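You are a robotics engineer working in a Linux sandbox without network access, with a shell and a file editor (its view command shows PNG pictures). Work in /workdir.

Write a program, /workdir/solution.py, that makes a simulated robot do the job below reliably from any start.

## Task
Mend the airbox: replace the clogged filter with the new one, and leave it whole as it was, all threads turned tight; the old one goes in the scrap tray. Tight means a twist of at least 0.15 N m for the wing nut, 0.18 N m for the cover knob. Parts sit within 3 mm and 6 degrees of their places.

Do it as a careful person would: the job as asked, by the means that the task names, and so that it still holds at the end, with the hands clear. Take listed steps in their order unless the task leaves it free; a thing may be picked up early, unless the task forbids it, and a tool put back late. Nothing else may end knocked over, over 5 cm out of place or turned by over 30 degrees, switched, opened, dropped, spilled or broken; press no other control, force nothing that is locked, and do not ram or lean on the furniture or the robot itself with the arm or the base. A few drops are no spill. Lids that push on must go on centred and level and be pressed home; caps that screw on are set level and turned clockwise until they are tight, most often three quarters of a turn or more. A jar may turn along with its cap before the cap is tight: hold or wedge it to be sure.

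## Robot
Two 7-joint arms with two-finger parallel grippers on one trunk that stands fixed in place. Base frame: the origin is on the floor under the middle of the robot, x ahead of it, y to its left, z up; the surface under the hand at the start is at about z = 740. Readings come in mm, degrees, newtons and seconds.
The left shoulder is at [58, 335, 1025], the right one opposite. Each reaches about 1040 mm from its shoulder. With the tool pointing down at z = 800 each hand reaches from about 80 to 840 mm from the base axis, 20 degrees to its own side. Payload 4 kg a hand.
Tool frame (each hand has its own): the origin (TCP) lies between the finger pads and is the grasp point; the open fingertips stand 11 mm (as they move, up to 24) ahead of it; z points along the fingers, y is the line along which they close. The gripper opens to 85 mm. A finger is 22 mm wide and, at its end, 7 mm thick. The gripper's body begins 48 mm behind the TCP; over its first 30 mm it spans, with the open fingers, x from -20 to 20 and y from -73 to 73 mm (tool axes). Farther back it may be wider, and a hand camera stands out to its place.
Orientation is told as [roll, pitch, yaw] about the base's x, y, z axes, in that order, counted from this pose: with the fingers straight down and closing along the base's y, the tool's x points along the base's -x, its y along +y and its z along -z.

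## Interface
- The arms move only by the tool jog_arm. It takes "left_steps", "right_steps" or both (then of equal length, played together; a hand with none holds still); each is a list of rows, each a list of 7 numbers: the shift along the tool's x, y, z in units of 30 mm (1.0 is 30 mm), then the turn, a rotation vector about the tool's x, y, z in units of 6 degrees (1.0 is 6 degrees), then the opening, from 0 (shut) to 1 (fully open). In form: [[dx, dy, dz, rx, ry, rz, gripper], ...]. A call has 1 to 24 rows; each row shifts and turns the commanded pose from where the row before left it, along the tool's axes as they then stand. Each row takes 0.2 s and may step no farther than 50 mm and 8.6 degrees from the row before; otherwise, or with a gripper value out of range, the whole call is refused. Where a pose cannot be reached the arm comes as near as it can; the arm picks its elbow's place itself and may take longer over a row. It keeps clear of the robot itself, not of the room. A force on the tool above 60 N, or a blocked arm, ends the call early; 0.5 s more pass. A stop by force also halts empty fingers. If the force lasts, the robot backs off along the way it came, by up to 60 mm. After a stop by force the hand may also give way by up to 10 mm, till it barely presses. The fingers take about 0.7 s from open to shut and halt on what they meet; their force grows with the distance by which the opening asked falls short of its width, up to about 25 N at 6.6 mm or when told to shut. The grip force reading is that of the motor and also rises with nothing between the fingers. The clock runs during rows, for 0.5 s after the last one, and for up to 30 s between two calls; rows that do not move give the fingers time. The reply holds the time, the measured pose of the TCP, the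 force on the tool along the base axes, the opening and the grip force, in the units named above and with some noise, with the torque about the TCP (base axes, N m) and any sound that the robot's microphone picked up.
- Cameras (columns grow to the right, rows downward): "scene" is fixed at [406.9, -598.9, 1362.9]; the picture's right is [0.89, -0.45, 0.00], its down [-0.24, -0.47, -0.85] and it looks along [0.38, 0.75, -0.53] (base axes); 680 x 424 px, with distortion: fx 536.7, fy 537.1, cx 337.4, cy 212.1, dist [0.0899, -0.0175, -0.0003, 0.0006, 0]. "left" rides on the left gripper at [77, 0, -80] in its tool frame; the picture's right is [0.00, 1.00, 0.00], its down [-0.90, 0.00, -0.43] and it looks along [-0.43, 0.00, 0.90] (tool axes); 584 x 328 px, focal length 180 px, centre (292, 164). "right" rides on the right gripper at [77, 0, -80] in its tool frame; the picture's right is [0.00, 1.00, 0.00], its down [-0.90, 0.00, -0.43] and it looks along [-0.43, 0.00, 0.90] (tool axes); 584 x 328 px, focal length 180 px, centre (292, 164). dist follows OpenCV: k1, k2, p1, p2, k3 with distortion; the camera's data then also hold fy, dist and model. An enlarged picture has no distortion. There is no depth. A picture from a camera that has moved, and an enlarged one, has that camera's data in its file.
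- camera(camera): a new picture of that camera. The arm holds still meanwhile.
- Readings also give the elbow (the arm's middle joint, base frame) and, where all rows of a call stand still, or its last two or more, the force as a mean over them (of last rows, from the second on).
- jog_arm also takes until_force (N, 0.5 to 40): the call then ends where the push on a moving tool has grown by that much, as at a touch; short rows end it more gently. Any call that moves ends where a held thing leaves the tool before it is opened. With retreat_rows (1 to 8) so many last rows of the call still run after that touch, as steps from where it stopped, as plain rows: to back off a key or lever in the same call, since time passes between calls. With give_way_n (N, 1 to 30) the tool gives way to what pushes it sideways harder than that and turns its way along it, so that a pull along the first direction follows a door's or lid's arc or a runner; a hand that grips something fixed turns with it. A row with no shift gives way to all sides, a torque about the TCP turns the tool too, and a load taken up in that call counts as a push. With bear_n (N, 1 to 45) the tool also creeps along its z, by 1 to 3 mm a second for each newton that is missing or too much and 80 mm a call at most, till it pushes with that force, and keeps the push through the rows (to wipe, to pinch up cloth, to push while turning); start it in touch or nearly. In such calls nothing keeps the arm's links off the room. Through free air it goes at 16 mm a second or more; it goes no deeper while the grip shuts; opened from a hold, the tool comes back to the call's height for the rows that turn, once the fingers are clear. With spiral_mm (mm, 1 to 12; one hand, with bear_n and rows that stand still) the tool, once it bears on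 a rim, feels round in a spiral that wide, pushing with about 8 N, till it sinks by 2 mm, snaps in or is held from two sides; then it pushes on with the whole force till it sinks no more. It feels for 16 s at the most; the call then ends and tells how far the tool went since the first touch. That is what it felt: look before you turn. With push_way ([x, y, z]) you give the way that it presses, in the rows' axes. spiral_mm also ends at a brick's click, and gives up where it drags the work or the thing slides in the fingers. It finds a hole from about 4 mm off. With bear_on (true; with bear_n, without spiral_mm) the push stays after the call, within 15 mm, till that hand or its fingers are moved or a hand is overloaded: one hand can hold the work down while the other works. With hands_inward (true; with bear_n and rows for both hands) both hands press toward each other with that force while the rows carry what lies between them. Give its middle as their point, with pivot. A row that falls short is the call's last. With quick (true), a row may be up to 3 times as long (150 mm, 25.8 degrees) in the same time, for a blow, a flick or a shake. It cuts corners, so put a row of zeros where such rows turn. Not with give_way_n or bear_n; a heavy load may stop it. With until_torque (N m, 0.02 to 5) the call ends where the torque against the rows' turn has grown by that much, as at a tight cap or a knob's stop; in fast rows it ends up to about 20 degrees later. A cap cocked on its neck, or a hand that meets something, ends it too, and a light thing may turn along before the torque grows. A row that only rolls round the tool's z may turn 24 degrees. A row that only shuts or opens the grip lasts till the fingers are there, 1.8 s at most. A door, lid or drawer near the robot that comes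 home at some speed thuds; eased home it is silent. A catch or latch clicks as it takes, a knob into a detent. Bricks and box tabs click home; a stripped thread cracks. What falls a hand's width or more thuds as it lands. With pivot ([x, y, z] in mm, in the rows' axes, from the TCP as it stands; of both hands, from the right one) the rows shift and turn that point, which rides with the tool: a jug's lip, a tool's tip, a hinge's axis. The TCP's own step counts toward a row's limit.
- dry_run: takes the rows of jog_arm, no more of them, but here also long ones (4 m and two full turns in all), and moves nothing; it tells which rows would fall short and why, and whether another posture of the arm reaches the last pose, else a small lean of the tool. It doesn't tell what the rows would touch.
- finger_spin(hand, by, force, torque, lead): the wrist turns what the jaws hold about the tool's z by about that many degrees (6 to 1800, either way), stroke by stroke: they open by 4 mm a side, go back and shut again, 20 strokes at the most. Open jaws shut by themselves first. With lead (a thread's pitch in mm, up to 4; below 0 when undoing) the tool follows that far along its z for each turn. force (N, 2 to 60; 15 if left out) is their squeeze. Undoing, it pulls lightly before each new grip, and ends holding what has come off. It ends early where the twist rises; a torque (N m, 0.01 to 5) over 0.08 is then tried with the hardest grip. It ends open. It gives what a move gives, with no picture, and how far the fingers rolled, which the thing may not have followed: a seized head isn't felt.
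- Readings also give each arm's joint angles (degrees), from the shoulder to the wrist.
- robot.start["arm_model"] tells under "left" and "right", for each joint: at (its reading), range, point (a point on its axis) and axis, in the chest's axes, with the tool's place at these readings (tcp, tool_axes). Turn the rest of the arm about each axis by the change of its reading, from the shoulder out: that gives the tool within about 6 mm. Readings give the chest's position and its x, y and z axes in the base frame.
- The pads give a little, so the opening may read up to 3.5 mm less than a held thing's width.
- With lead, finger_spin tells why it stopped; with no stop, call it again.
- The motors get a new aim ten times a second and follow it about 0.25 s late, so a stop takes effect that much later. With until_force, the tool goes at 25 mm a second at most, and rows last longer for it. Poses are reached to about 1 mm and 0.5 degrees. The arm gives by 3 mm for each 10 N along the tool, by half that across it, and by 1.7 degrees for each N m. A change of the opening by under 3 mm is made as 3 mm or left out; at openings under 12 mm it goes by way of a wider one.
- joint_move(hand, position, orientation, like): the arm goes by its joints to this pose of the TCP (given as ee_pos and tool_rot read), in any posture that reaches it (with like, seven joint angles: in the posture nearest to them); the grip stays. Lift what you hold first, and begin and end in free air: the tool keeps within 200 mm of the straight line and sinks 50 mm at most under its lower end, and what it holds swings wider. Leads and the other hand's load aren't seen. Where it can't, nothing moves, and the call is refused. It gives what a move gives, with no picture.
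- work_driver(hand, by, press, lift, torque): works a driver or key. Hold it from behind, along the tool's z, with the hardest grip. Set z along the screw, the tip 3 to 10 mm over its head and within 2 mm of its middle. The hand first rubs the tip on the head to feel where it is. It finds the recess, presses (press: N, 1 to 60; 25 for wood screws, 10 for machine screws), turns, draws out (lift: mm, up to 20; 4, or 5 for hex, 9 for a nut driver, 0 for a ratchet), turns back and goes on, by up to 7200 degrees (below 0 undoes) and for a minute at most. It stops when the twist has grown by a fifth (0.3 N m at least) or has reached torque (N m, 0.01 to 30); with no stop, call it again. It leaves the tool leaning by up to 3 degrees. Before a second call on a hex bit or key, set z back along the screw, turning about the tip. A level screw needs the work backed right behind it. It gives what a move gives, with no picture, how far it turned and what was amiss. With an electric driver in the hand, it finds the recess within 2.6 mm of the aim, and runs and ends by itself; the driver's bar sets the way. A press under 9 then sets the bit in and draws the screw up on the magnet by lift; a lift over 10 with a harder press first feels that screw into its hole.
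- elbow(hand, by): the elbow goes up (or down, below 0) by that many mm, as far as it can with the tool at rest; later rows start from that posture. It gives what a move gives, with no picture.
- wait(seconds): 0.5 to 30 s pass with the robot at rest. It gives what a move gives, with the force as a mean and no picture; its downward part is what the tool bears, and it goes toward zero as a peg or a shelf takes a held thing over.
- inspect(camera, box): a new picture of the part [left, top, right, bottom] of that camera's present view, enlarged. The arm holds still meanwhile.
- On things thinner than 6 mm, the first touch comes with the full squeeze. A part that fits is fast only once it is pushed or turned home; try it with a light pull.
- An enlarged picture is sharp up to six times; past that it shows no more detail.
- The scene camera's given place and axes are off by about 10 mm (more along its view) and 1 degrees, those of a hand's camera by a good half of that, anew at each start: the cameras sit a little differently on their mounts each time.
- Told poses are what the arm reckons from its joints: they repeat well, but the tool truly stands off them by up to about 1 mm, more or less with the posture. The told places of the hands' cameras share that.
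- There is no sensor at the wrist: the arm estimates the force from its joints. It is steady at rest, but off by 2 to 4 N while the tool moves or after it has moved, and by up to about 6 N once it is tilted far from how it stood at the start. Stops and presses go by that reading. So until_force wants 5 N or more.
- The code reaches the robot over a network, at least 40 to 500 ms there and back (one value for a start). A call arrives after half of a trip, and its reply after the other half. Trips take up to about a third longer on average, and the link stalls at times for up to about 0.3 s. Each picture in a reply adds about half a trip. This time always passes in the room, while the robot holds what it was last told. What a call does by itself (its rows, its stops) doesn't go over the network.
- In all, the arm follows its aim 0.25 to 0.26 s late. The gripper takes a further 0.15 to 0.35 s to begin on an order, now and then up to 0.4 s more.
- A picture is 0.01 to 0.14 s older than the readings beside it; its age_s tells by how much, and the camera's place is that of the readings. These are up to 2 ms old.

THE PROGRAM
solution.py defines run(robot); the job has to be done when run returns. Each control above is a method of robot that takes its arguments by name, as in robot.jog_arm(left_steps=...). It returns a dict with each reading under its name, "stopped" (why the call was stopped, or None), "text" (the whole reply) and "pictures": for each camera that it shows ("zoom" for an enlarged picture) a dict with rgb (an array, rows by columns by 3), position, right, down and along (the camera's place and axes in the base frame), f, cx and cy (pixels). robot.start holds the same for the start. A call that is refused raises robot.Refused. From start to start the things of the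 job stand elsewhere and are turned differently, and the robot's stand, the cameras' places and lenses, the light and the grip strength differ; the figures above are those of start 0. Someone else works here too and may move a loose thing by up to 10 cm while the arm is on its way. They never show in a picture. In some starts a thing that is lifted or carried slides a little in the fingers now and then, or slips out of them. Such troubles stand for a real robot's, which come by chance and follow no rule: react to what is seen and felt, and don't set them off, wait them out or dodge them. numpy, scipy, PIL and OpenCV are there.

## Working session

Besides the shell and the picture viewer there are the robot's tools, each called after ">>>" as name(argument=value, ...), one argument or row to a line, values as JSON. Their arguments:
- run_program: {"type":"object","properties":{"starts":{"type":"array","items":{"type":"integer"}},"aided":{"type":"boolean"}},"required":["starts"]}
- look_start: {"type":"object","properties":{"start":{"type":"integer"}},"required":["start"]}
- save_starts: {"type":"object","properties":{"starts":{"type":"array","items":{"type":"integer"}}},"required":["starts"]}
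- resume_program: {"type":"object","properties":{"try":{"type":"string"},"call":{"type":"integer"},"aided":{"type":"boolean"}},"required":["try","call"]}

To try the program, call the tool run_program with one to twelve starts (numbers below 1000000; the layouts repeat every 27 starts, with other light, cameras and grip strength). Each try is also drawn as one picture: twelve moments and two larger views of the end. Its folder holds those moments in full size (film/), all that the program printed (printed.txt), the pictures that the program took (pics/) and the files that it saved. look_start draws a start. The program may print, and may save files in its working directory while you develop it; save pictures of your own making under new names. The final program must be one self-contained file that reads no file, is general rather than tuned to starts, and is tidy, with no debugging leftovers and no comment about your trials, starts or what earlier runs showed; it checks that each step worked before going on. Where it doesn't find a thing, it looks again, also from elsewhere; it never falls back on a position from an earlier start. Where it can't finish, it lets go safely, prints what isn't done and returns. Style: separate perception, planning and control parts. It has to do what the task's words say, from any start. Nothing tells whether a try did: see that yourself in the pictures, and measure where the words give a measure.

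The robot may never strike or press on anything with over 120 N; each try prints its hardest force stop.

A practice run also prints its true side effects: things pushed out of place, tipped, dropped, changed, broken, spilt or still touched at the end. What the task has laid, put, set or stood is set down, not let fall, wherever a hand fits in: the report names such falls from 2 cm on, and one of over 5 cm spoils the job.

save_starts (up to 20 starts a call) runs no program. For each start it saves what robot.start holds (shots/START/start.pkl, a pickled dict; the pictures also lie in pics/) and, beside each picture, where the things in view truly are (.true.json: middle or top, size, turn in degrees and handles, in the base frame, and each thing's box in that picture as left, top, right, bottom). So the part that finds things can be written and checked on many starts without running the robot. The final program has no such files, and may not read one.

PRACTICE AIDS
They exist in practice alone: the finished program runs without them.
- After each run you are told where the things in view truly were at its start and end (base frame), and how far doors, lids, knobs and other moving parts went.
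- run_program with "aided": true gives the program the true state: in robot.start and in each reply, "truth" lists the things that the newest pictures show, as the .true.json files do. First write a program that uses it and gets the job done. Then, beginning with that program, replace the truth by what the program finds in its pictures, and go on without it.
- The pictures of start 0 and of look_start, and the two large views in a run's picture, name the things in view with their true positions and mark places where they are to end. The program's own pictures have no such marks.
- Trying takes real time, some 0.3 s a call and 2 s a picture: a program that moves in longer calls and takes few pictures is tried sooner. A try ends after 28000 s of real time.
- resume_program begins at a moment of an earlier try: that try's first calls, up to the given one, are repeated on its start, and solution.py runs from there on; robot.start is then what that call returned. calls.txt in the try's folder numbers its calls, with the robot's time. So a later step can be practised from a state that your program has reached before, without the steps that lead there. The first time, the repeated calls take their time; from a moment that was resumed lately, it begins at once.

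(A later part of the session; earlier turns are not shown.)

```bash
cd /workdir/dev; ls; wc -l p*.py; cat build.sh; cat p0_geometry.py p1_parts.py
```

```text
build.sh
cal0.npy
cal0.py
cal1.py
cal2.py
cl.sh
col.py
dbg.py
dl.py
drops.py
e1.py
e2.py
e3.py
e4.py
e5.py
e6.py
e7.py
e8.py
e9.py
ed.py
exp_drop.py
exp_joint.py
exp_loop.py
exp_tip.py
explib.py
lib.py
mont.py
p0_geometry.py
p1_parts.py
p2_perception.py
p3_planning.py
p4_control.py
p5_job.py
pr.sh
refit.py
t1.py
t10.py
t11.py
t2.py
t3.py
t4.py
t5.py
t6.py
t7.py
t8.py
t9.py
vw.py
  158 p0_geometry.py
  148 p1_parts.py
  347 p2_perception.py
  342 p3_planning.py
  204 p4_control.py
  661 p5_job.py
 1860 total
#!/bin/bash
# build.sh [extra files]: the program, with development logging and extras appended if any are named
cd /workdir/dev
cat p0_geometry.py p1_parts.py p2_perception.py p3_planning.py p4_control.py p5_job.py "$@" > ../solution.py
python3 -m pyflakes ../solution.py 2>/dev/null; python3 -c "import ast;ast.parse(open('/workdir/solution.py').read())"; wc -l ../solution.py
"""Mend the airbox: replace its clogged filter and put it together again.

From the bottom up the stud carries the filter, the sealing plate, the wing nut, the cover and the knob.  The hand
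nearest to the airbox does all the work on the stud; the other one passes the filters where that hand can't reach.

Lengths are in mm, angles in degrees.  A pose is a 4 x 4 matrix in the base frame.  A part's frame has its origin in
the middle of its underside, x along its length and z up.  A hand's frame has its origin at the TCP and is the tool
frame turned half round its y: z points up the fingers, so that a hand and the part it holds have the same axes.
"""
import itertools
import math
from dataclasses import dataclass
from functools import cached_property

import cv2
import numpy as np
from scipy import ndimage
from scipy.spatial import ConvexHull
from scipy.spatial.transform import Rotation


class Trouble(Exception):
    """A step did not work, and the job can't go on."""


class Mishap(Trouble):
    """A part was missed, has slipped or is not where it should be; it has to be looked for and taken again."""

    def __init__(self, part, what):
        super().__init__(f'the {part.name} {what}')
        self.part = part


# ======================================================================================================================
# Geometry
# ======================================================================================================================

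def wrap(angle, period=360.0):
    return (angle + period / 2) % period - period / 2


def heading(angle):
    return np.array([math.cos(math.radians(angle)), math.sin(math.radians(angle))])


def bearing(vector):
    return math.degrees(math.atan2(vector[1], vector[0]))


def length(vector):
    return float(np.linalg.norm(vector))


def turn(vector):
    return Rotation.from_rotvec(vector, degrees=True).as_matrix()


def frame(position, rotation):
    pose = np.eye(4)
    pose[:3, :3], pose[:3, 3] = rotation, position
    return pose


def level_pose(xy, z, yaw):
    return frame([xy[0], xy[1], z], turn([0, 0, yaw]))


def nudge(step):
    """The pose change for a shift and a rotation vector, given as six numbers."""
    return frame(step[:3], turn(step[3:]))


def steps_of(change):
    """The six numbers that nudge takes for this pose change."""
    return np.concatenate([change[:3, 3], Rotation.from_matrix(change[:3, :3]).as_rotvec(degrees=True)])


def moved(pose, dx=0.0, dy=0.0, dz=0.0):
    return frame(pose[:3, 3] + [dx, dy, dz], pose[:3, :3])


def at_height(pose, z):
    return moved(pose, dz=z - pose[2, 3])


def apply(pose, points):
    return np.asarray(points) @ pose[:3, :3].T + pose[:3, 3]


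def inverse(pose):
    return frame(-pose[:3, :3].T @ pose[:3, 3], pose[:3, :3].T)


def xy_of(pose):
    return pose[:2, 3]


def yaw_of(pose):
    return bearing([pose[0, 0] + pose[1, 1], pose[1, 0] - pose[0, 1]])


def tilt_of(pose):
    return math.degrees(math.acos(min(1.0, max(-1.0, pose[2, 2]))))


def upright(pose):
    return level_pose(xy_of(pose), pose[2, 3], yaw_of(pose))


def stadium(long, wide, count=16):
    """The outline of an oval with straight sides; a circle where it is as long as wide."""
    arc = np.array([heading(a) for a in np.linspace(-90, 90, count + 1)]) * wide / 2 + [(long - wide) / 2, 0]
    return np.vstack([arc, -arc])


def rectangle(x0, x1, y0, y1):
    return np.array([[x0, y0], [x1, y0], [x1, y1], [x0, y1]], float)


def lifted(outline, z):
    return np.column_stack([outline, np.full(len(outline), float(z))])


def prism(outline, z0, z1):
    return np.vstack([lifted(outline, z0), lifted(outline, z1)])


def along_line(line, spacing):
    """Evenly spaced points on a closed line, and its direction at each of them."""
    sides = np.roll(line, -1, axis=0) - line
    sizes = np.linalg.norm(sides, axis=1)
    ends = np.cumsum(sizes)
    marks = np.arange(spacing / 2, ends[-1], spacing)
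    index = np.searchsorted(ends, marks)
    tangents = sides[index] / sizes[index, None]
    return line[index] + tangents * (marks - ends[index] + sizes[index])[:, None], tangents


def planes_of(corners):
    """The half spaces (n . p + d <= 0) of the convex hull of some corners."""
    return np.unique(ConvexHull(corners).equations.round(5), axis=0)


def depth_in(planes, points):
    """How far inside a convex solid each point lies; below zero for those outside."""
    return -(points @ planes[:, :3].T + planes[:, 3]).max(axis=1)


def hidden_by(planes, points, eye):
    """Which points have this convex solid between them and the eye."""
    start = points @ planes[:, :3].T + planes[:, 3] + 0.25
    slope = (eye - points) @ planes[:, :3].T
    crossing = -start / np.where(np.abs(slope) < 1e-9, 1e-9, slope)
    enter = np.where(slope < 0, crossing, 0.0).max(axis=1)
    leave = np.where(slope >= 0, crossing, 1.0).min(axis=1)
    return np.maximum(enter, 0.0) < np.minimum(leave, 1.0)


# ======================================================================================================================
# The things of the job
# ======================================================================================================================

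TABLE = 740.0
STUD_TOP = 138.0            # over the table
TRAY_FLOOR = 4.0
FULL_OPENING = 85.0


@dataclass(eq=False)
class Part:
    name: str
    solids: list            # convex pieces, each given by the corners of two like faces
    lines: list = ()        # closed lines that show as edges in a picture, the rim of its top first
    colour: str = None      # what it looks like; bare metal mirrors whatever is around
    period: float = 180.0   # the turn after which it looks the same; 0 for a round one
    rests: tuple = (0,)     # the tilts about its length at which it can lie on a level
    seat: float = 0.0       # its underside over the table, when it is home on the stud
    width: float = 0.0      # between the pads
    opening: float = 0.0    # of the jaws, to come and go
    grip: float = 0.0       # the TCP over its underside
    pinches: list = ()      # ways to hold it however it lies: the point between the pads, and the span to one of them
    ledges: tuple = ()      # heights of its underside at which it can catch on its way down the stud
    pitch: float = 0.0      # of its thread
    stroke: float = 0.0     # how far one grip turns it

    def __post_init__(self):
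        self.corners = np.vstack(self.solids)
        self.height = self.corners[:, 2].max()
        self.radius = np.linalg.norm(self.corners[:, :2], axis=1).max()
        self.middle = np.array([0, 0, self.height / 2])
        self.planes = [planes_of(solid) for solid in self.solids]
        self.spacing = self.radius / 18
        self.samples = [along_line(line, self.spacing) for line in self.lines]

    def edges_from(self, eye):
        """Points on its lines and on the outlines of its sides as seen from here, and the way along each."""
        samples = list(self.samples)
        for near, far in (np.split(solid, 2) for solid in self.solids):
            deep = length(far[0] - near[0])
            axis, rays = (far[0] - near[0]) / deep, near - eye
            sideways = np.cross(axis, rays.mean(axis=0))
            angles = np.arctan2(rays @ sideways, rays @ np.cross(sideways, axis))
            marks = np.arange(self.spacing / 2, deep, self.spacing)[:, None]
            samples += [(near[i] + marks * axis, 0 * marks + axis) for i in (angles.argmin(), angles.argmax())]
        return (np.vstack(column) for column in zip(*samples))

    def planes_at(self, pose):
        return [planes @ inverse(pose) for planes in self.planes]

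    def place_at(self, pose):
        """Where its middle is, seen from above."""
        return apply(pose, self.middle)[:2]

    def foot_at(self, pose):
        return apply(pose, self.corners)[:, 2].min()

    def turned_over(self, pose):
        """Its pose the other way up, with its main body in the same place."""
        return pose @ nudge([0, 0, 2 * self.solids[0][:, 2].mean(), 180, 0, 0])

    def laid(self, rotation, xy, z):
        """Its pose when it is turned like this, with its middle over a place and its lowest point at z."""
        pose = frame([0, 0, 0], rotation)
        return moved(pose, *(xy - self.place_at(pose)), z - self.foot_at(pose))


def circle(radius, z):
    return lifted(stadium(2 * radius, 2 * radius), z)


def knob_outline():
    angles = np.arange(0, 360, 2.5)
    off_lobe = np.radians(wrap(angles, 60))
    lobe = 13.5 * np.cos(off_lobe) + np.sqrt(np.maximum(4.78 ** 2 - (13.5 * np.sin(off_lobe)) ** 2, 0))
    return np.array([heading(a) for a in angles]) * np.maximum(lobe, 14.3)[:, None]


def knob_solids():
    lobes = [apply(level_pose([0, 0], 0, angle), prism(stadium(36.4, 9.4), 4.5, 20)) for angle in (0, 60, 120)]
    return [prism(stadium(28.4, 28.4), 4.5, 20), prism(stadium(22, 22), 0, 5), *lobes]


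def wing_face(end, y):
    profile = [(6.2, 10), (10.4, 17), (15.8, 18), (18.9, 15.7), (18.9, 8), (9.2, 1.2), (6.2, 1.2)]
    return np.array([(end * x, y, z) for x, z in profile])


def across(z, width, angles):
    """Pinches across a part's axis."""
    return [([0, 0, z], [*(heading(angle) * width / 2), 0]) for angle in angles]


def filter_part(name, colour):
    outline = stadium(88, 54)
    lines = [lifted(outline, z) for z in (50, 44, 6, 0)] + [circle(12.5, z) for z in (50, 0)]
    return Part(name, [prism(outline, 0, 50)], lines, colour, rests=(0, 90), seat=30, width=54, opening=66, grip=65,
                pinches=across(46, 54, [90]) + [([0, y, 25], [0, 0, 25]) for y in (-21, 21)], ledges=(34,))


def tray_solids():
    walls = [rectangle(x, x + 3, -65, 65) for x in (-80, 77)] + [rectangle(-80, 80, y, y + 3) for y in (-65, 62)]
    return [prism(rectangle(-80, 80, -65, 65), 0, TRAY_FLOOR), *(prism(wall, 0, 30) for wall in walls)]


NEW_FILTER = filter_part('new filter', 'red')
OLD_FILTER = filter_part('clogged filter', 'rust')
PLATE = Part('sealing plate', [prism(stadium(42, 42), 0, 10)],
             [circle(radius, z) for radius in (21, 4.5) for z in (10, 0)], period=0, rests=(0, 90),
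             seat=80, width=42, opening=60, grip=25, pinches=across(5, 42, range(0, 180, 15)), ledges=(STUD_TOP, 101))
NUT = Part('wing nut', [prism(stadium(16.7, 16.7), 0, 10)]
           + [np.vstack([wing_face(end, -1.75), wing_face(end, 1.75)]) for end in (-1, 1)],
           [circle(radius, z) for radius in (8.3, 4.2) for z in (10, 0)]
           + [wing_face(end, y) for end in (-1, 1) for y in (-1.75, 1.75)], rests=(0, 90, 130),
           seat=90, width=17, opening=50, grip=26, pinches=across(5, 17, [90]) + across(12, 38, [0]),
           ledges=(STUD_TOP, 101), pitch=1.25, stroke=180)
COVER = Part('cover', [prism(stadium(112, 78), 0, 84), prism(stadium(66, 38), 80, 98)],
             [lifted(stadium(112, 78), 84), lifted(stadium(66, 38), 98), lifted(stadium(112, 78), 0)], 'olive',
             rests=(0, 90, 145, 180), seat=30, width=38, opening=56, grip=108,
             pinches=across(92, 38, [90]) + across(92, 66, [0]) + across(8, 78, [90]), ledges=(54, 34))
KNOB = Part('cover knob', knob_solids(),
            [lifted(knob_outline(), z) for z in (20, 4.5)] + [circle(radius, 0) for radius in (11, 3.2)],
            'black', period=60, rests=(0, 90, 180), seat=128, width=33, opening=52, grip=26,
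            pinches=across(12, 33, (30, 90, 150)) + across(12, 36.4, (0, 60, 120)),
            ledges=(STUD_TOP,), pitch=1.0, stroke=240)
TRAY = Part('scrap tray', tray_solids(), [lifted(rectangle(-80, 80, -65, 65), z) for z in (30, 0)], 'red')
BASE = Part('airbox', [prism(rectangle(-74, 74, -54, 54), 0, 10), prism(stadium(114, 82), 0, 34),
                       prism(rectangle(-40, 40, 50, 134), 0, 92), prism(stadium(8.5, 8.5), 0, STUD_TOP)])
STACK = (KNOB, COVER, NUT, PLATE)


def fingertip(opening):
    """The z of the fingers' ends in the hand's frame."""
    return -24.5 + 13.0 * (opening / FULL_OPENING) ** 3


def finger_solids(opening):
    """The fingers and the gripper's body in the hand's frame, a little oversize."""
    tip = fingertip(opening)
    solids = [prism(rectangle(-22, 22, -75, 75), 42, 110)]
    for side in (-1, 1):
        inner, outer, link = side * opening / 2, side * (opening / 2 + 14), side * (opening / 2 + 38)
        solids.append(prism(rectangle(-11.5, 11.5, inner, outer), tip + 2, tip + 50))
        solids.append(prism(rectangle(-18, 18, inner + 3 * side, link), tip + 38, tip + 60))
    return solids
```

```bash
cd /workdir/dev; cat p5_job.py
```

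```text
# ======================================================================================================================
# The job
# ======================================================================================================================

TIGHT = 0.28                # N m: enough over what is asked to cover the error of the torque's reading
TRIES = 12
LOOKOUT = TABLE + 195       # the z from which a hand looks for a lost part


class Job:
    def __init__(self, robot):
        readings = dict(robot.start)
        self.arms = [Arm(robot, side, readings) for side in ('left', 'right')]
        self.main = self.helper = None
        self.table = Table()
        self.poses = self.table.poses
        self.homes = {}                 # each part's pose on the stud
        self.threads = {}               # for each thread, the degrees through which it held when it was undone
        self.slack = 0.0                # the degrees through which the thread in hand is sure to run free
        self.to_do = ['find the airbox, the new filter and the tray',
                      *(f'take off the {part.name}' for part in STACK),
                      'put the clogged filter in the tray',
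                      *(f'fit the {part.name}' for part in (NEW_FILTER, *reversed(STACK)))]

    def run(self):
        self.survey()
        self.done()
        for part in STACK:
            self.retry(self.set_aside, part)
            self.done()
        self.retry(self.scrap, OLD_FILTER)
        self.done()
        for part in (NEW_FILTER, *reversed(STACK)):
            self.retry(self.mount, part)
            self.done()
        self.park(self.main)

    def done(self):
        print('done:', self.to_do.pop(0))

    def retry(self, step, part):
        lost = None
        for tries_left in reversed(range(TRIES)):
            try:
                if lost:
                    self.recover(*lost)
                return step(part)
            except Mishap as mishap:
                if not tries_left:
                    raise
                print(f'{mishap}; looking for it again')
                lost = mishap.part, self.back_off(mishap.part)

    def back_off(self, part):
        """Open and lift the hand that lost or missed a part; gives the pose in which the part was last known."""
        last = self.poses.pop(part, None)
        for arm in self.arms:
            last = arm.load_pose if arm.load else last
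            if arm.opening == 0:
                arm.open(min(arm.span + 12, FULL_OPENING))
            self.withdraw(arm, LOOKOUT)
        return last

    def give_up(self):
        """Put down what is held, and take the hands away."""
        for arm in self.arms:
            if arm.load and (length(xy_of(arm.load_pose) - self.stud) > 12 or self.lift_off_stud(arm)):
                self.put_down(arm, free_place(self.table, arm.load, [arm.reach], xy_of(arm.pose)))
            elif arm.opening == 0:
                arm.open(min(arm.span + 12, FULL_OPENING))
            self.withdraw(arm, LOOKOUT)

    # ---- Getting about -----------------------------------------------------------------------------------------------

    @property
    def stud(self):
        return xy_of(self.poses[BASE])

    def go(self, arm, goal):
        far = length(xy_of(goal) - xy_of(arm.pose)) > 30
        if arm.load and far:
            stopped = arm.follow(low_route(self.table, arm.reach, arm.load, arm.aim, goal, arm.points), 25)
        else:
            tops = np.maximum(self.table.tops(), TABLE + 50 * far)
            stopped = any(arm.move(corner, 25 if arm.load else 40)
                          for corner in route(tops, arm.reach, arm.aim, arm.roll, goal, arm.points))
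        if stopped:
            raise Trouble(f'the {arm.side} hand ran into something')

    def go_over(self, arm, pose):
        """Take the hand, upright, to this pose, or as far above it as there has to be for room."""
        hand = upright(pose)
        z = lowest_z(np.maximum(self.table.tops(), TABLE), hand, arm.points)
        self.go(arm, at_height(hand, max(hand[2, 3], z)))

    def straighten(self, arm):
        if tilt_of(arm.aim) > 20:
            self.go_over(arm, arm.aim)
        if arm.wound_up and tilt_of(arm.aim) < 10 and not arm.load:
            arm.move(at_height(arm.aim, TABLE + 320))
            arm.unwind()

    def travel(self, arm, goal):
        """Take the hand to a pose. It leans and straightens only on the spot, or else its wrist may flip over."""
        self.straighten(arm)
        if tilt_of(goal) > 20:
            self.go_over(arm, goal)
        self.go(arm, goal)

    def withdraw(self, arm, z):
        """Draw the hand back along its fingers, and then up to this z at least."""
        if arm.aim[2, 3] < z - 1 or tilt_of(arm.aim) > 20:
            arm.move(arm.aim @ nudge([0, 0, 40, 0, 0, 0]), 10)
            self.straighten(arm)
            arm.move(at_height(arm.aim, max(arm.aim[2, 3], z)))

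    def arm_near(self, xy):
        """The main hand if it can work upright at this place, else the nearer one."""
        if self.main.reach.distance(xy) <= UPRIGHT_REACH:
            return self.main
        return min(self.arms, key=lambda arm: arm.reach.distance(xy))

    def arm_for(self, part):
        return self.arm_near(xy_of(self.poses[part]))

    def passing_place(self, part):
        return free_place(self.table, part, [self.main.reach, self.helper.reach], self.stud)

    def park(self, arm):
        spot = np.array([420.0, 470.0 * arm.sign])
        if length(xy_of(arm.pose) - spot) > 10:
            self.withdraw(arm, LOOKOUT)
            roll = np.clip(arm.roll, -MAX_ROLL, MAX_ROLL)
            self.travel(arm, level_pose(spot, TABLE + 290, arm.reach.yaw_for(spot, roll)))

    def make_room_for(self, arm):
        for other in self.arms:
            if other is not arm:
                self.park(other)

    def hand_over(self, arm, xy, z, roll):
        self.straighten(arm)
        self.go_over(arm, level_pose(xy, z, arm.reach.yaw_for(xy, roll)))

    # ---- Looking -----------------------------------------------------------------------------------------------------

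    def look(self, arm, part, guess, radius):
        """The part near the guess and the right way up, as the hand sees it from where it is; or None."""
        view = arm.close_view(apply(guess, [0, 0, 0.8 * part.height]), 1.1 * part.radius + radius)
        sighting = locate(view, part, guess, radius, ANY_HEIGHT, self.table.solids(without=part))
        if sighting and abs(sighting.pose[2, 3] - guess[2, 3]) < 20 and not upside_down(part, sighting.pose, [view]):
            return sighting
        return None

    def scan(self, arm, view, part, z):
        """Take a close look at the likeliest places for an upright part in a wide view."""
        spots = lifted(self.table.spots(part, xy_of(arm.pose), 600)[:, :2], z)
        for merit, guess in best_apart(candidates(view, part, spots, [0], self.table.solids(without=part)), 4, 25.0):
            sighting = merit > 0.1 and self.look(arm, part, guess, 12)
            if sighting:
                return sighting
        return None

    def lookouts(self):
        """Takes the hands, one after the other, to places high over the table."""
        yield from self.arms
        for arm in self.arms:
            xy = 550 * heading(bearing(xy_of(arm.pose)))
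            self.hand_over(arm, xy, TABLE + 310, -20 * arm.sign)
            yield arm
        for arm in self.arms:
            self.make_room_for(arm)
            for angle, roll in ((5, 60), (25, -60), (45, 0)):
                self.hand_over(arm, 530 * heading(angle * arm.sign), TABLE + 310, roll * arm.sign)
                yield arm

    def survey(self):
        wanted = {COVER: TABLE + COVER.seat, NEW_FILTER: TABLE, TRAY: TABLE}
        views = []
        for arm in self.arms:
            self.straighten(arm)
        for arm in self.lookouts():
            views.append(arm.wide_view())
            for part, z in list(wanted.items()):
                sighting = self.scan(arm, views[-1], part, z)
                if sighting:
                    self.poses[part] = level_pose(xy_of(sighting.pose), wanted.pop(part), yaw_of(sighting.pose))
            if not wanted and len(views) > 1:
                break
        if wanted:
            raise Trouble('not found: ' + ', '.join(part.name for part in wanted))
        self.note_airbox(xy_of(self.poses[COVER]), yaw_of(self.poses[COVER]))
        self.main, self.helper = sorted(self.arms, key=lambda arm: arm.reach.distance(self.stud) - 5 * arm.sign)
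        self.park(self.helper)
        views += self.measure_airbox()
        self.table.survey(views)
        for part in (TRAY, NEW_FILTER):
            end = self.poses[part] if self.arm_for(part) is self.main else self.passing_place(OLD_FILTER)
            self.table.keep_free(self.stud, xy_of(end))

    def note_airbox(self, stud, yaw):
        """The carburettor, along the base's y, lies on the side away from the robot."""
        yaw = bearing(stud) - 90 + wrap(yaw - bearing(stud) + 90, 180)
        self.poses[BASE] = level_pose(stud, TABLE, yaw)
        for part in (NEW_FILTER, OLD_FILTER, *STACK):
            self.homes[part] = level_pose(stud, TABLE + part.seat, yaw)
        self.poses.update({part: self.homes[part] for part in (OLD_FILTER, *STACK)})

    def measure_airbox(self):
        """Look at the airbox from all round: that gives the stud's place and the error of the hand's camera."""
        arm, views, sightings = self.main, [], []
        for roll, z in ((-110, 205), (-40, 190), (35, 205), (110, 185), (0, 215), (-75, 200)):
            self.hand_over(arm, self.stud, TABLE + z, roll * arm.sign)
            arm.send([], rest=1)
            views.append(arm.wide_view())
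            view = arm.close_view(apply(self.poses[COVER], [0, 0, 90]), 66)
            cover = locate(view, COVER, self.poses[COVER], 25, ANY_HEIGHT, KNOB.planes_at(self.poses[KNOB]),
                           12 if sightings else 90)
            knob = cover and locate(view, KNOB, moved(cover.pose, dz=COVER.height), 4, ANY_HEIGHT)
            if knob:
                sightings += [cover, knob]
                self.note_airbox(xy_of(knob.pose), yaw_of(cover.pose))
                self.poses[KNOB] = level_pose(self.stud, TABLE + KNOB.seat, yaw_of(knob.pose))
            if len(sightings) >= 8:
                error, poses, miss = reconcile(sightings, {part: self.poses[part] for part in (COVER, KNOB)},
                                               STANDING, CAMERA_ERROR)
                if miss < 1.0:
                    arm.camera_error = error
                    self.note_airbox(xy_of(poses[KNOB]), yaw_of(poses[COVER]))
                    self.poses.update(poses)
                    for view in views:
                        view.camera = view.told @ arm.camera_error
                    return views
        raise Trouble('the airbox could not be measured')

    def seen_on_stud(self, arm, part, guess):
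        """Look for a part on the stud from several sides, at each height at which it can rest there."""
        aslant = wrap(yaw_of(guess) + 60 - arm.reach.yaw_for(self.stud, 0), 180)
        as_it_is = np.clip(arm.roll, -MAX_ROLL, MAX_ROLL) if length(xy_of(arm.pose) - self.stud) < 5 else 0
        heights = [part.seat, *(ledge for ledge in part.ledges if ledge > part.seat + 12)]
        heights.sort(key=lambda height: abs(TABLE + height - guess[2, 3]))
        for roll in (aslant if part is NUT else as_it_is, 50, -50, 110):
            self.hand_over(arm, self.stud, TABLE + max(part.seat + part.grip, STUD_TOP) + 35, roll)
            for height in heights:
                sighting = self.look(arm, part, level_pose(self.stud, TABLE + height, yaw_of(guess)), 6)
                if sighting and length(xy_of(sighting.pose) - self.stud) < 12:
                    self.poses[part] = sighting.pose
                    return True
        return False

    def find_on_stud(self, arm, part):
        if not self.seen_on_stud(arm, part, self.poses[part]):
            raise Mishap(part, 'is not to be seen on the stud')
        return self.poses[part]

    def find_on_table(self, arm, part):
        """Hover over an upright part and find its pose."""
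        for _ in range(3):
            guess = self.poses[part]
            self.travel(arm, self.hover_over(arm, part, guess))
            sighting = self.look(arm, part, guess, 14)
            if not sighting:
                raise Mishap(part, 'is not as it was')
            if arm is self.main and abs(sighting.pose[2, 3] - guess[2, 3]) < 3:
                sighting = fit(sighting.view, part, at_height(sighting.pose, guess[2, 3]), sighting.pose, STANDING,
                               self.table.solids(without=part))
            self.poses[part] = level_pose(xy_of(sighting.pose), guess[2, 3], yaw_of(sighting.pose))
            if length(xy_of(sighting.pose) - xy_of(sighting.view.hand)) < 20:
                break
        return self.poses[part]

    def hover_over(self, arm, part, pose):
        if part is TRAY:
            return moved(self.hover_over(arm, OLD_FILTER, pose), dz=60)
        hand = best_grasp(self.table.tops(without=part), arm.reach, part, pose)[1]
        return at_height(hand, max(hand[2, 3] + 45, TABLE + 90))

    def check_hold(self, arm):
        """See how the part lies in the fingers; only the main hand's camera is known well enough for that."""
        part = arm.load
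        if arm is self.main:
            view = arm.close_view(apply(arm.load_pose, [0, 0, 0.8 * part.height]), 1.1 * part.radius + 8)
            swing = 36 if part is NUT else 0            # the pads hold it by its round hub
            sighting = locate(view, part, view.hand @ arm.held, 8, HELD + [0, 0, 0, 0, 0, swing], within=swing)
            if sighting:
                arm.held = inverse(view.hand) @ sighting.pose

    # ---- Getting a lost part back ------------------------------------------------------------------------------------

    def recover(self, part, last):
        """Find a part however it has come to lie, and see that it is on the stud or stands free on the table."""
        if length(xy_of(last) - self.stud) < 25 and self.seen_on_stud(self.main, part, last):
            return
        pose = self.search(part, part.place_at(last))
        if part is NUT and abs(tilt_of(pose) - 90) < 15:
            pose = self.tip_onto_wings(pose)
        self.poses[part] = pose
        arm = self.arm_for(part)
        if part is TRAY or (tilt_of(pose) < 5 and self.stands_free(arm, part, pose)):
            self.poses[part] = level_pose(xy_of(pose), TABLE, yaw_of(pose))
        else:
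            self.make_room_for(arm)
            self.stand_up(arm, part, pose)

    def stands_free(self, arm, part, pose):
        return (pose[2, 3] < TABLE + 3.5 and arm.reach.distance(xy_of(pose)) < UPRIGHT_REACH
                and values_at(self.table.room(without=part), xy_of(pose)) > part.radius
< truncated lines 308-343 >
...uess, part.corners)[:, 2].max() + 60, roll)
            view = arm.close_view(apply(guess, part.middle), 1.2 * max(part.radius, length(part.middle)) + 16)
            sighting = locate(view, part, guess, 14, LOOSE, others, within=6)
            if sighting:
                sightings.append(sighting)
                guess = sighting.pose
            if 3 in (len(sightings), looks - len(sightings)):
                break
        if len(sightings) < 2:
            return None
        if part is KNOB:
            other_way = [fit(s.view, part, *[part.turned_over(s.pose)] * 2, LOOSE, others) for s in sightings]
            sightings = max(sightings, other_way, key=lambda group: sum(s.share for s in group))
        doubt = CAMERA_ERROR / (20 if arm is self.main else 1)
        _, poses, miss = reconcile(sightings, {part: sightings[-1].pose}, LOOSE, doubt)
        if miss > 1.2 or not self.table.has_room_for(part, poses[part]):
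            return None
        if upside_down(part, poses[part], [sighting.view for sighting in sightings]):
            return part.turned_over(poses[part])
        return poses[part]

    def tip_onto_wings(self, pose):
        """The nut on its side gives no good hold; pressed down by its wings, it tips onto them. Gives its new pose."""
        arm = self.arm_near(xy_of(pose))
        hand = wing_press(self.table, arm.reach, pose)
        if hand is None:
            return pose
        arm.open(WING_GAP)
        self.travel(arm, moved(hand, dz=22))
        arm.settle(moved(hand, dz=22), 0.6)
        arm.shift(-22, 1.5, until_force=8)
        self.withdraw(arm, TABLE + 90)
        return self.search(NUT, NUT.place_at(pose))

    def stand_up(self, arm, part, pose):
        """Take a part as it lies, and put it down at a free place as nearly upright as the hand can."""
        for width, hand, standing in pinches(self.table, arm.reach, part, pose)[:30]:
            if arm.can_reach(hand):
                break
        else:
            raise Trouble(f'the {part.name} lies where no hand can get at it')
        arm.open(min(width + 12, FULL_OPENING))
        points = hand_points(arm.opening)
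        self.travel(arm, hand @ nudge([0, 0, 45, 0, 0, 0]))
        self.close_in(arm, part, hand, width)
        arm.held = inverse(hand) @ pose
        del self.poses[part]
        arm.shift(30, 8, until_force=20)
        while arm.load:
            self.straighten(arm)
            goals = standing_places(self.table, arm.reach, part, standing, arm.held, points)
            self.set_down(arm, next(filter(arm.can_reach, goals)), TABLE)
        self.find_on_table(arm, part)

    # ---- Taking and putting ------------------------------------------------------------------------------------------

    @staticmethod
    def close_in(arm, part, hand, span):
        """Go the last bit to a part with the jaws open, and shut them."""
        if length(steps_of(inverse(arm.reach.leaned(hand)) @ arm.pose)[3:]) > 8:
            raise Mishap(part, 'could not be reached')
        if arm.move(hand, 5, until_force=12) and length((inverse(hand) @ arm.pose)[:3, 3]) > 2.5:
            raise Mishap(part, 'was in the way of the fingers')
        arm.settle(hand, 0.6)
        arm.shut_on(part, span)

    def grasp(self, arm, part, hand):
        """Take an upright part from above."""
        self.travel(arm, at_height(hand, max(arm.aim[2, 3], hand[2, 3] + 25)))
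        arm.move(moved(hand, dz=part.height - part.grip + 28))
        self.close_in(arm, part, hand, part.width)
        seen = inverse(arm.pose) @ self.poses[part]
        squared = yaw_of(seen) - wrap(yaw_of(seen), part.period or 1)
        arm.held = level_pose([seen[0, 3], 0], seen[2, 3], squared)

    def pick_up(self, arm, part):
        self.make_room_for(arm)
        arm.open(part.opening if arm is self.main else FULL_OPENING)
        pose = self.find_on_table(arm, part)
        self.grasp(arm, part, best_grasp(self.table.tops(without=part), arm.reach, part, pose)[1])
        del self.poses[part]
        arm.shift(30, 8)
        self.check_hold(arm)

    def put_down(self, arm, place):
        """Put the held part upright at a place on the table or in the tray, or near by if that place is taken."""
        while arm.load:
            hand = best_grasp(self.table.tops(), arm.reach, arm.load, place)[1]
            pose = level_pose(xy_of(place), place[2, 3], yaw_of(hand) + yaw_of(arm.held))
            if not self.set_down(arm, pose @ inverse(arm.held), place[2, 3]):
                place = free_place(self.table, arm.load, [arm.reach], xy_of(place))

    def set_down(self, arm, goal, z):
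        """Take the hand to this pose and let go, if a level at this z is felt there; tells whether it did."""
        part = arm.load
        self.travel(arm, moved(goal, dz=38))
        height = (goal @ arm.held)[2, 3] - TABLE
        sag = 10 + tilt_of(goal) / 3
        if not (arm.lower(height + 12, 5) or arm.lower(height - 12, 1.2)) or arm.load_height > height + sag:
            print(f'the {part.name} does not come to rest where it should; choosing another place')
            self.table.block(part.place_at(arm.load_pose), part.radius, max(part.foot_at(arm.load_pose), TABLE + 10))
            arm.shift(30)
            return False
        self.poses[part] = level_pose(xy_of(arm.load_pose), z, yaw_of(arm.load_pose))
        arm.open(min(arm.span + 12, FULL_OPENING))
        self.withdraw(arm, max(arm.aim[2, 3] + 45, TABLE + 90))
        return True

    def take_off(self, part):
        """Take a part off the stud, unscrewing it if it is threaded, and hold it over the stud."""
        arm = self.main
        self.make_room_for(arm)
        arm.open(part.opening)
        pose = self.find_on_stud(arm, part)
        if part.pitch:
            self.unscrew(arm, part)
        else:
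            self.grasp(arm, part, best_grasp(np.zeros(GRID.shape[:2]), arm.reach, part, pose)[1])
        del self.poses[part]
        if not self.lift_off_stud(arm):
            raise Trouble(f'the {part.name} does not come off the stud')
        self.check_hold(arm)

    @staticmethod
    def lift_off_stud(arm):
        return not arm.shift(STUD_TOP + 10 - arm.load_height, 5, until_force=15)

    def set_aside(self, part):
        if self.table.on_stud(part):
            self.take_off(part)
            near = self.stud + [0, 60 * self.main.sign]
            self.put_down(self.main, free_place(self.table, part, [self.main.reach], near))
            self.find_on_table(self.main, part)

    def scrap(self, part):
        carrier = self.arm_for(TRAY)
        if self.table.on_stud(part):
            if carrier is self.main:
                self.find_on_table(carrier, TRAY)
            self.take_off(part)
            if carrier is self.helper:
                self.put_down(self.main, self.passing_place(part))
        if not carrier.load:
            self.bring_near(carrier, part)
            self.make_room_for(carrier)
            self.find_on_table(carrier, TRAY)
            self.pick_up(carrier, part)
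        self.put_down(carrier, moved(self.poses[TRAY], dz=TRAY_FLOOR))
        self.find_on_table(carrier, part)
        self.find_on_table(carrier, TRAY)
        if not self.table.in_tray(part):
            raise Mishap(part, 'is not in the tray')

    def bring_near(self, taker, part):
        """Put a part that this hand could not take upright at a place where it can."""
        if taker.reach.distance(xy_of(self.poses[part])) > UPRIGHT_REACH:
            arm = self.arm_for(part)
            self.pick_up(arm, part)
            self.put_down(arm, free_place(self.table, part, [arm.reach, taker.reach], self.stud))

    def mount(self, part):
        """Put a part on the stud and see that it is home. One that has fallen onto the stud is put on afresh."""
        arm = self.main
        if self.table.on_stud(part):
            self.take_off(part)
        else:
            self.bring_near(arm, part)
            self.pick_up(arm, part)
        if not self.lower_onto_stud(arm, part) or (part.pitch and not self.start_thread(arm, part)):
            if not self.lift_off_stud(arm):
                raise Trouble(f'the {part.name} is stuck on the stud')
            self.put_down(arm, free_place(self.table, part, [arm.reach], self.stud))
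            raise Mishap(part, 'did not go onto the stud')
        if part.pitch:
            self.screw_down(arm, part)
        else:
            self.let_go_on_stud(arm, part)
        arm.shift(30)
        off = inverse(self.homes[part]) @ self.find_on_stud(arm, part)
        if length(off[:2, 3]) > 3 or abs(off[2, 3]) > 3:
            raise Mishap(part, 'is not home')

    def let_go_on_stud(self, arm, part):
        self.poses[part] = level_pose(self.stud, arm.load_pose[2, 3], yaw_of(arm.load_pose))
        arm.open(part.opening)

    def lower_onto_stud(self, arm, part):
        """Lower the held part down the stud, feeling for the way wherever it catches; tells whether it got there."""
        turns = np.arange(0, 360, 360 if part is COVER else 15 if part.pitch or not part.period else part.period)
        home = min((self.homes[part] @ nudge([0, 0, 0, 0, 0, angle]) for angle in turns),
                   key=lambda pose: abs(arm.reach.roll(pose @ inverse(arm.held)) - part.stroke / 2))

        def hand_at(height):
            return at_height(home, TABLE + height) @ inverse(arm.held)

        self.travel(arm, hand_at(STUD_TOP + 10))
        self.check_hold(arm)
        arm.move(hand_at(STUD_TOP + 10))
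        rest = part.seat + part.pitch * (self.threads.get(part, 0) + part.stroke / 2) / 360

        def feed(height, step):
            for _ in range(3):
                if not arm.lower(height, step) or arm.load_height < rest + 1.5:
                    break
                arm.send([], rest=2, bear_n=8, spiral_mm=3)

        for ledge in part.ledges:
            feed(ledge + 4, 4)
            if abs(arm.load_height - ledge - 4) < 2:
                arm.settle(hand_at(ledge + 4), 0.3, arm.held[:3, 3])
            feed(ledge - 9, 1)
        if arm.load_height > rest + 6:
            feed(rest + 4, 4)
        if arm.load_height > rest + 1:
            feed(rest - 8, 1)
        if arm.load_height > rest + 3:
            self.check_hold(arm)
        return arm.load_height < rest + 3

    # ---- Threads -----------------------------------------------------------------------------------------------------

    def hand_on_stud(self, arm, part, roll):
        """The hold on a threaded part at which the wrist's roll is nearest to this."""
        pose = self.poses[part]
        off = wrap(arm.reach.yaw_for(self.stud, roll) - yaw_of(pose), part.period)
        options = [roll - off + step for step in (0, part.period, -part.period)]
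        roll = next(option for option in options if abs(option) <= MAX_ROLL)
        return level_pose(self.stud, pose[2, 3] + part.grip, arm.reach.yaw_for(self.stud, roll))

    def regrip(self, arm, part, roll, turned):
        """Let go of a part that has been turned so far on its thread, turn the wrist back and take it again."""
        self.poses[part] = level_pose(self.stud, self.poses[part][2, 3] + part.pitch * turned / 360,
                                      yaw_of(arm.load_pose))
        hand = self.hand_on_stud(arm, part, roll)
        arm.open(part.opening)
        arm.play(arm.spun(arm.reach.roll(hand) - arm.roll, 20) + [hand], rest=1)
        arm.settle(hand, 0.8)
        arm.shut_on(part, part.width)
        arm.held = inverse(hand) @ self.poses[part]

    @staticmethod
    def lifts_off(arm):
        """Try the held part with a light pull."""
        z = arm.pose[2, 3]
        arm.move(at_height(arm.aim, z + 4), rest=2)
        return arm.pose[2, 3] - z > 2.7

    def unscrew(self, arm, part):
        self.grasp(arm, part, self.hand_on_stud(arm, part, -part.stroke / 2))
        total = 0
        while total < 15 * 360:
            angle = part.stroke / 2 - arm.roll
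            arm.play(arm.spun(angle, 20 if total else 6))
            if self.lifts_off(arm):
                self.threads.setdefault(part, total)
                return
            total += angle
            self.regrip(arm, part, -part.stroke / 2, angle)
        raise Trouble(f'the {part.name} does not come off its thread')

    def start_thread(self, arm, part):
        """Turn the part about the stud under a light push; tells whether it no longer lifts off."""
        for _ in range(6):
            start, axis = arm.pose, level_pose(self.stud, 0, 0)
            arm.play([moved(axis @ nudge([0, 0, 0, 0, 0, -a]) @ inverse(axis) @ start, dz=-1.5 - part.pitch * a / 360)
                      for a in np.arange(8, arm.roll + part.stroke / 2, 8)])
            if not self.lifts_off(arm):
                self.slack = self.threads[part] - 1.5 * part.stroke
                self.poses[part] = level_pose(self.stud, TABLE + part.seat + part.pitch * self.threads[part] / 360, 0)
                return True
            arm.play(arm.spun(part.stroke / 2 - arm.roll, 20))
            arm.lower(arm.load_height - 12, 1)
        return False

    def screw_down(self, arm, part):
        """Run the part down its thread, fast as far as that is sure to be free, then slowly till it is tight."""
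        turned = 0
        for _ in range(round(15 * 360 / part.stroke)):
            self.regrip(arm, part, part.stroke / 2, turned)
            start = arm.roll
            if self.slack < part.stroke:
                if self.tighten(arm, part):
                    return
            elif arm.play(arm.spun(-part.stroke / 2 - start, 20), until_torque=0.5):
                self.slack = 0
            turned = arm.roll - start
            self.slack += turned
        raise Trouble(f'the {part.name} does not come tight')

    def tighten(self, arm, part):
        """One slow stroke, in small steps once a twist sets in. What counts is the twist that goes as the jaws open."""
        width, small_steps = arm.width, 0
        while arm.roll > 5 - part.stroke / 2:
            if small_steps:
                small_steps -= 1
                arm.play(arm.spun(-2.5, 2.5), rest=3)
            elif arm.play(arm.spun(max(-part.stroke / 2 - arm.roll, -40), 2), rest=3, until_torque=0.35):
                small_steps = 10
                continue
            twist = arm.twist
            if twist > TIGHT + 0.12 or arm.width > width + 1.5:
                self.poses[part] = level_pose(self.stud, self.poses[part][2, 3], yaw_of(arm.load_pose))
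                arm.open(part.opening)
                arm.send([], rest=3)
                return twist - arm.twist > TIGHT
        return False


def run(robot):
    job = Job(robot)
    try:
        job.run()
    except (Trouble, robot.Refused) as trouble:
        print(f'stopping: {trouble}')
        try:
            job.give_up()
        except (Trouble, robot.Refused) as further:
            print(f'while letting go: {further}')
        print('not done: ' + '; '.join(job.to_do))
```

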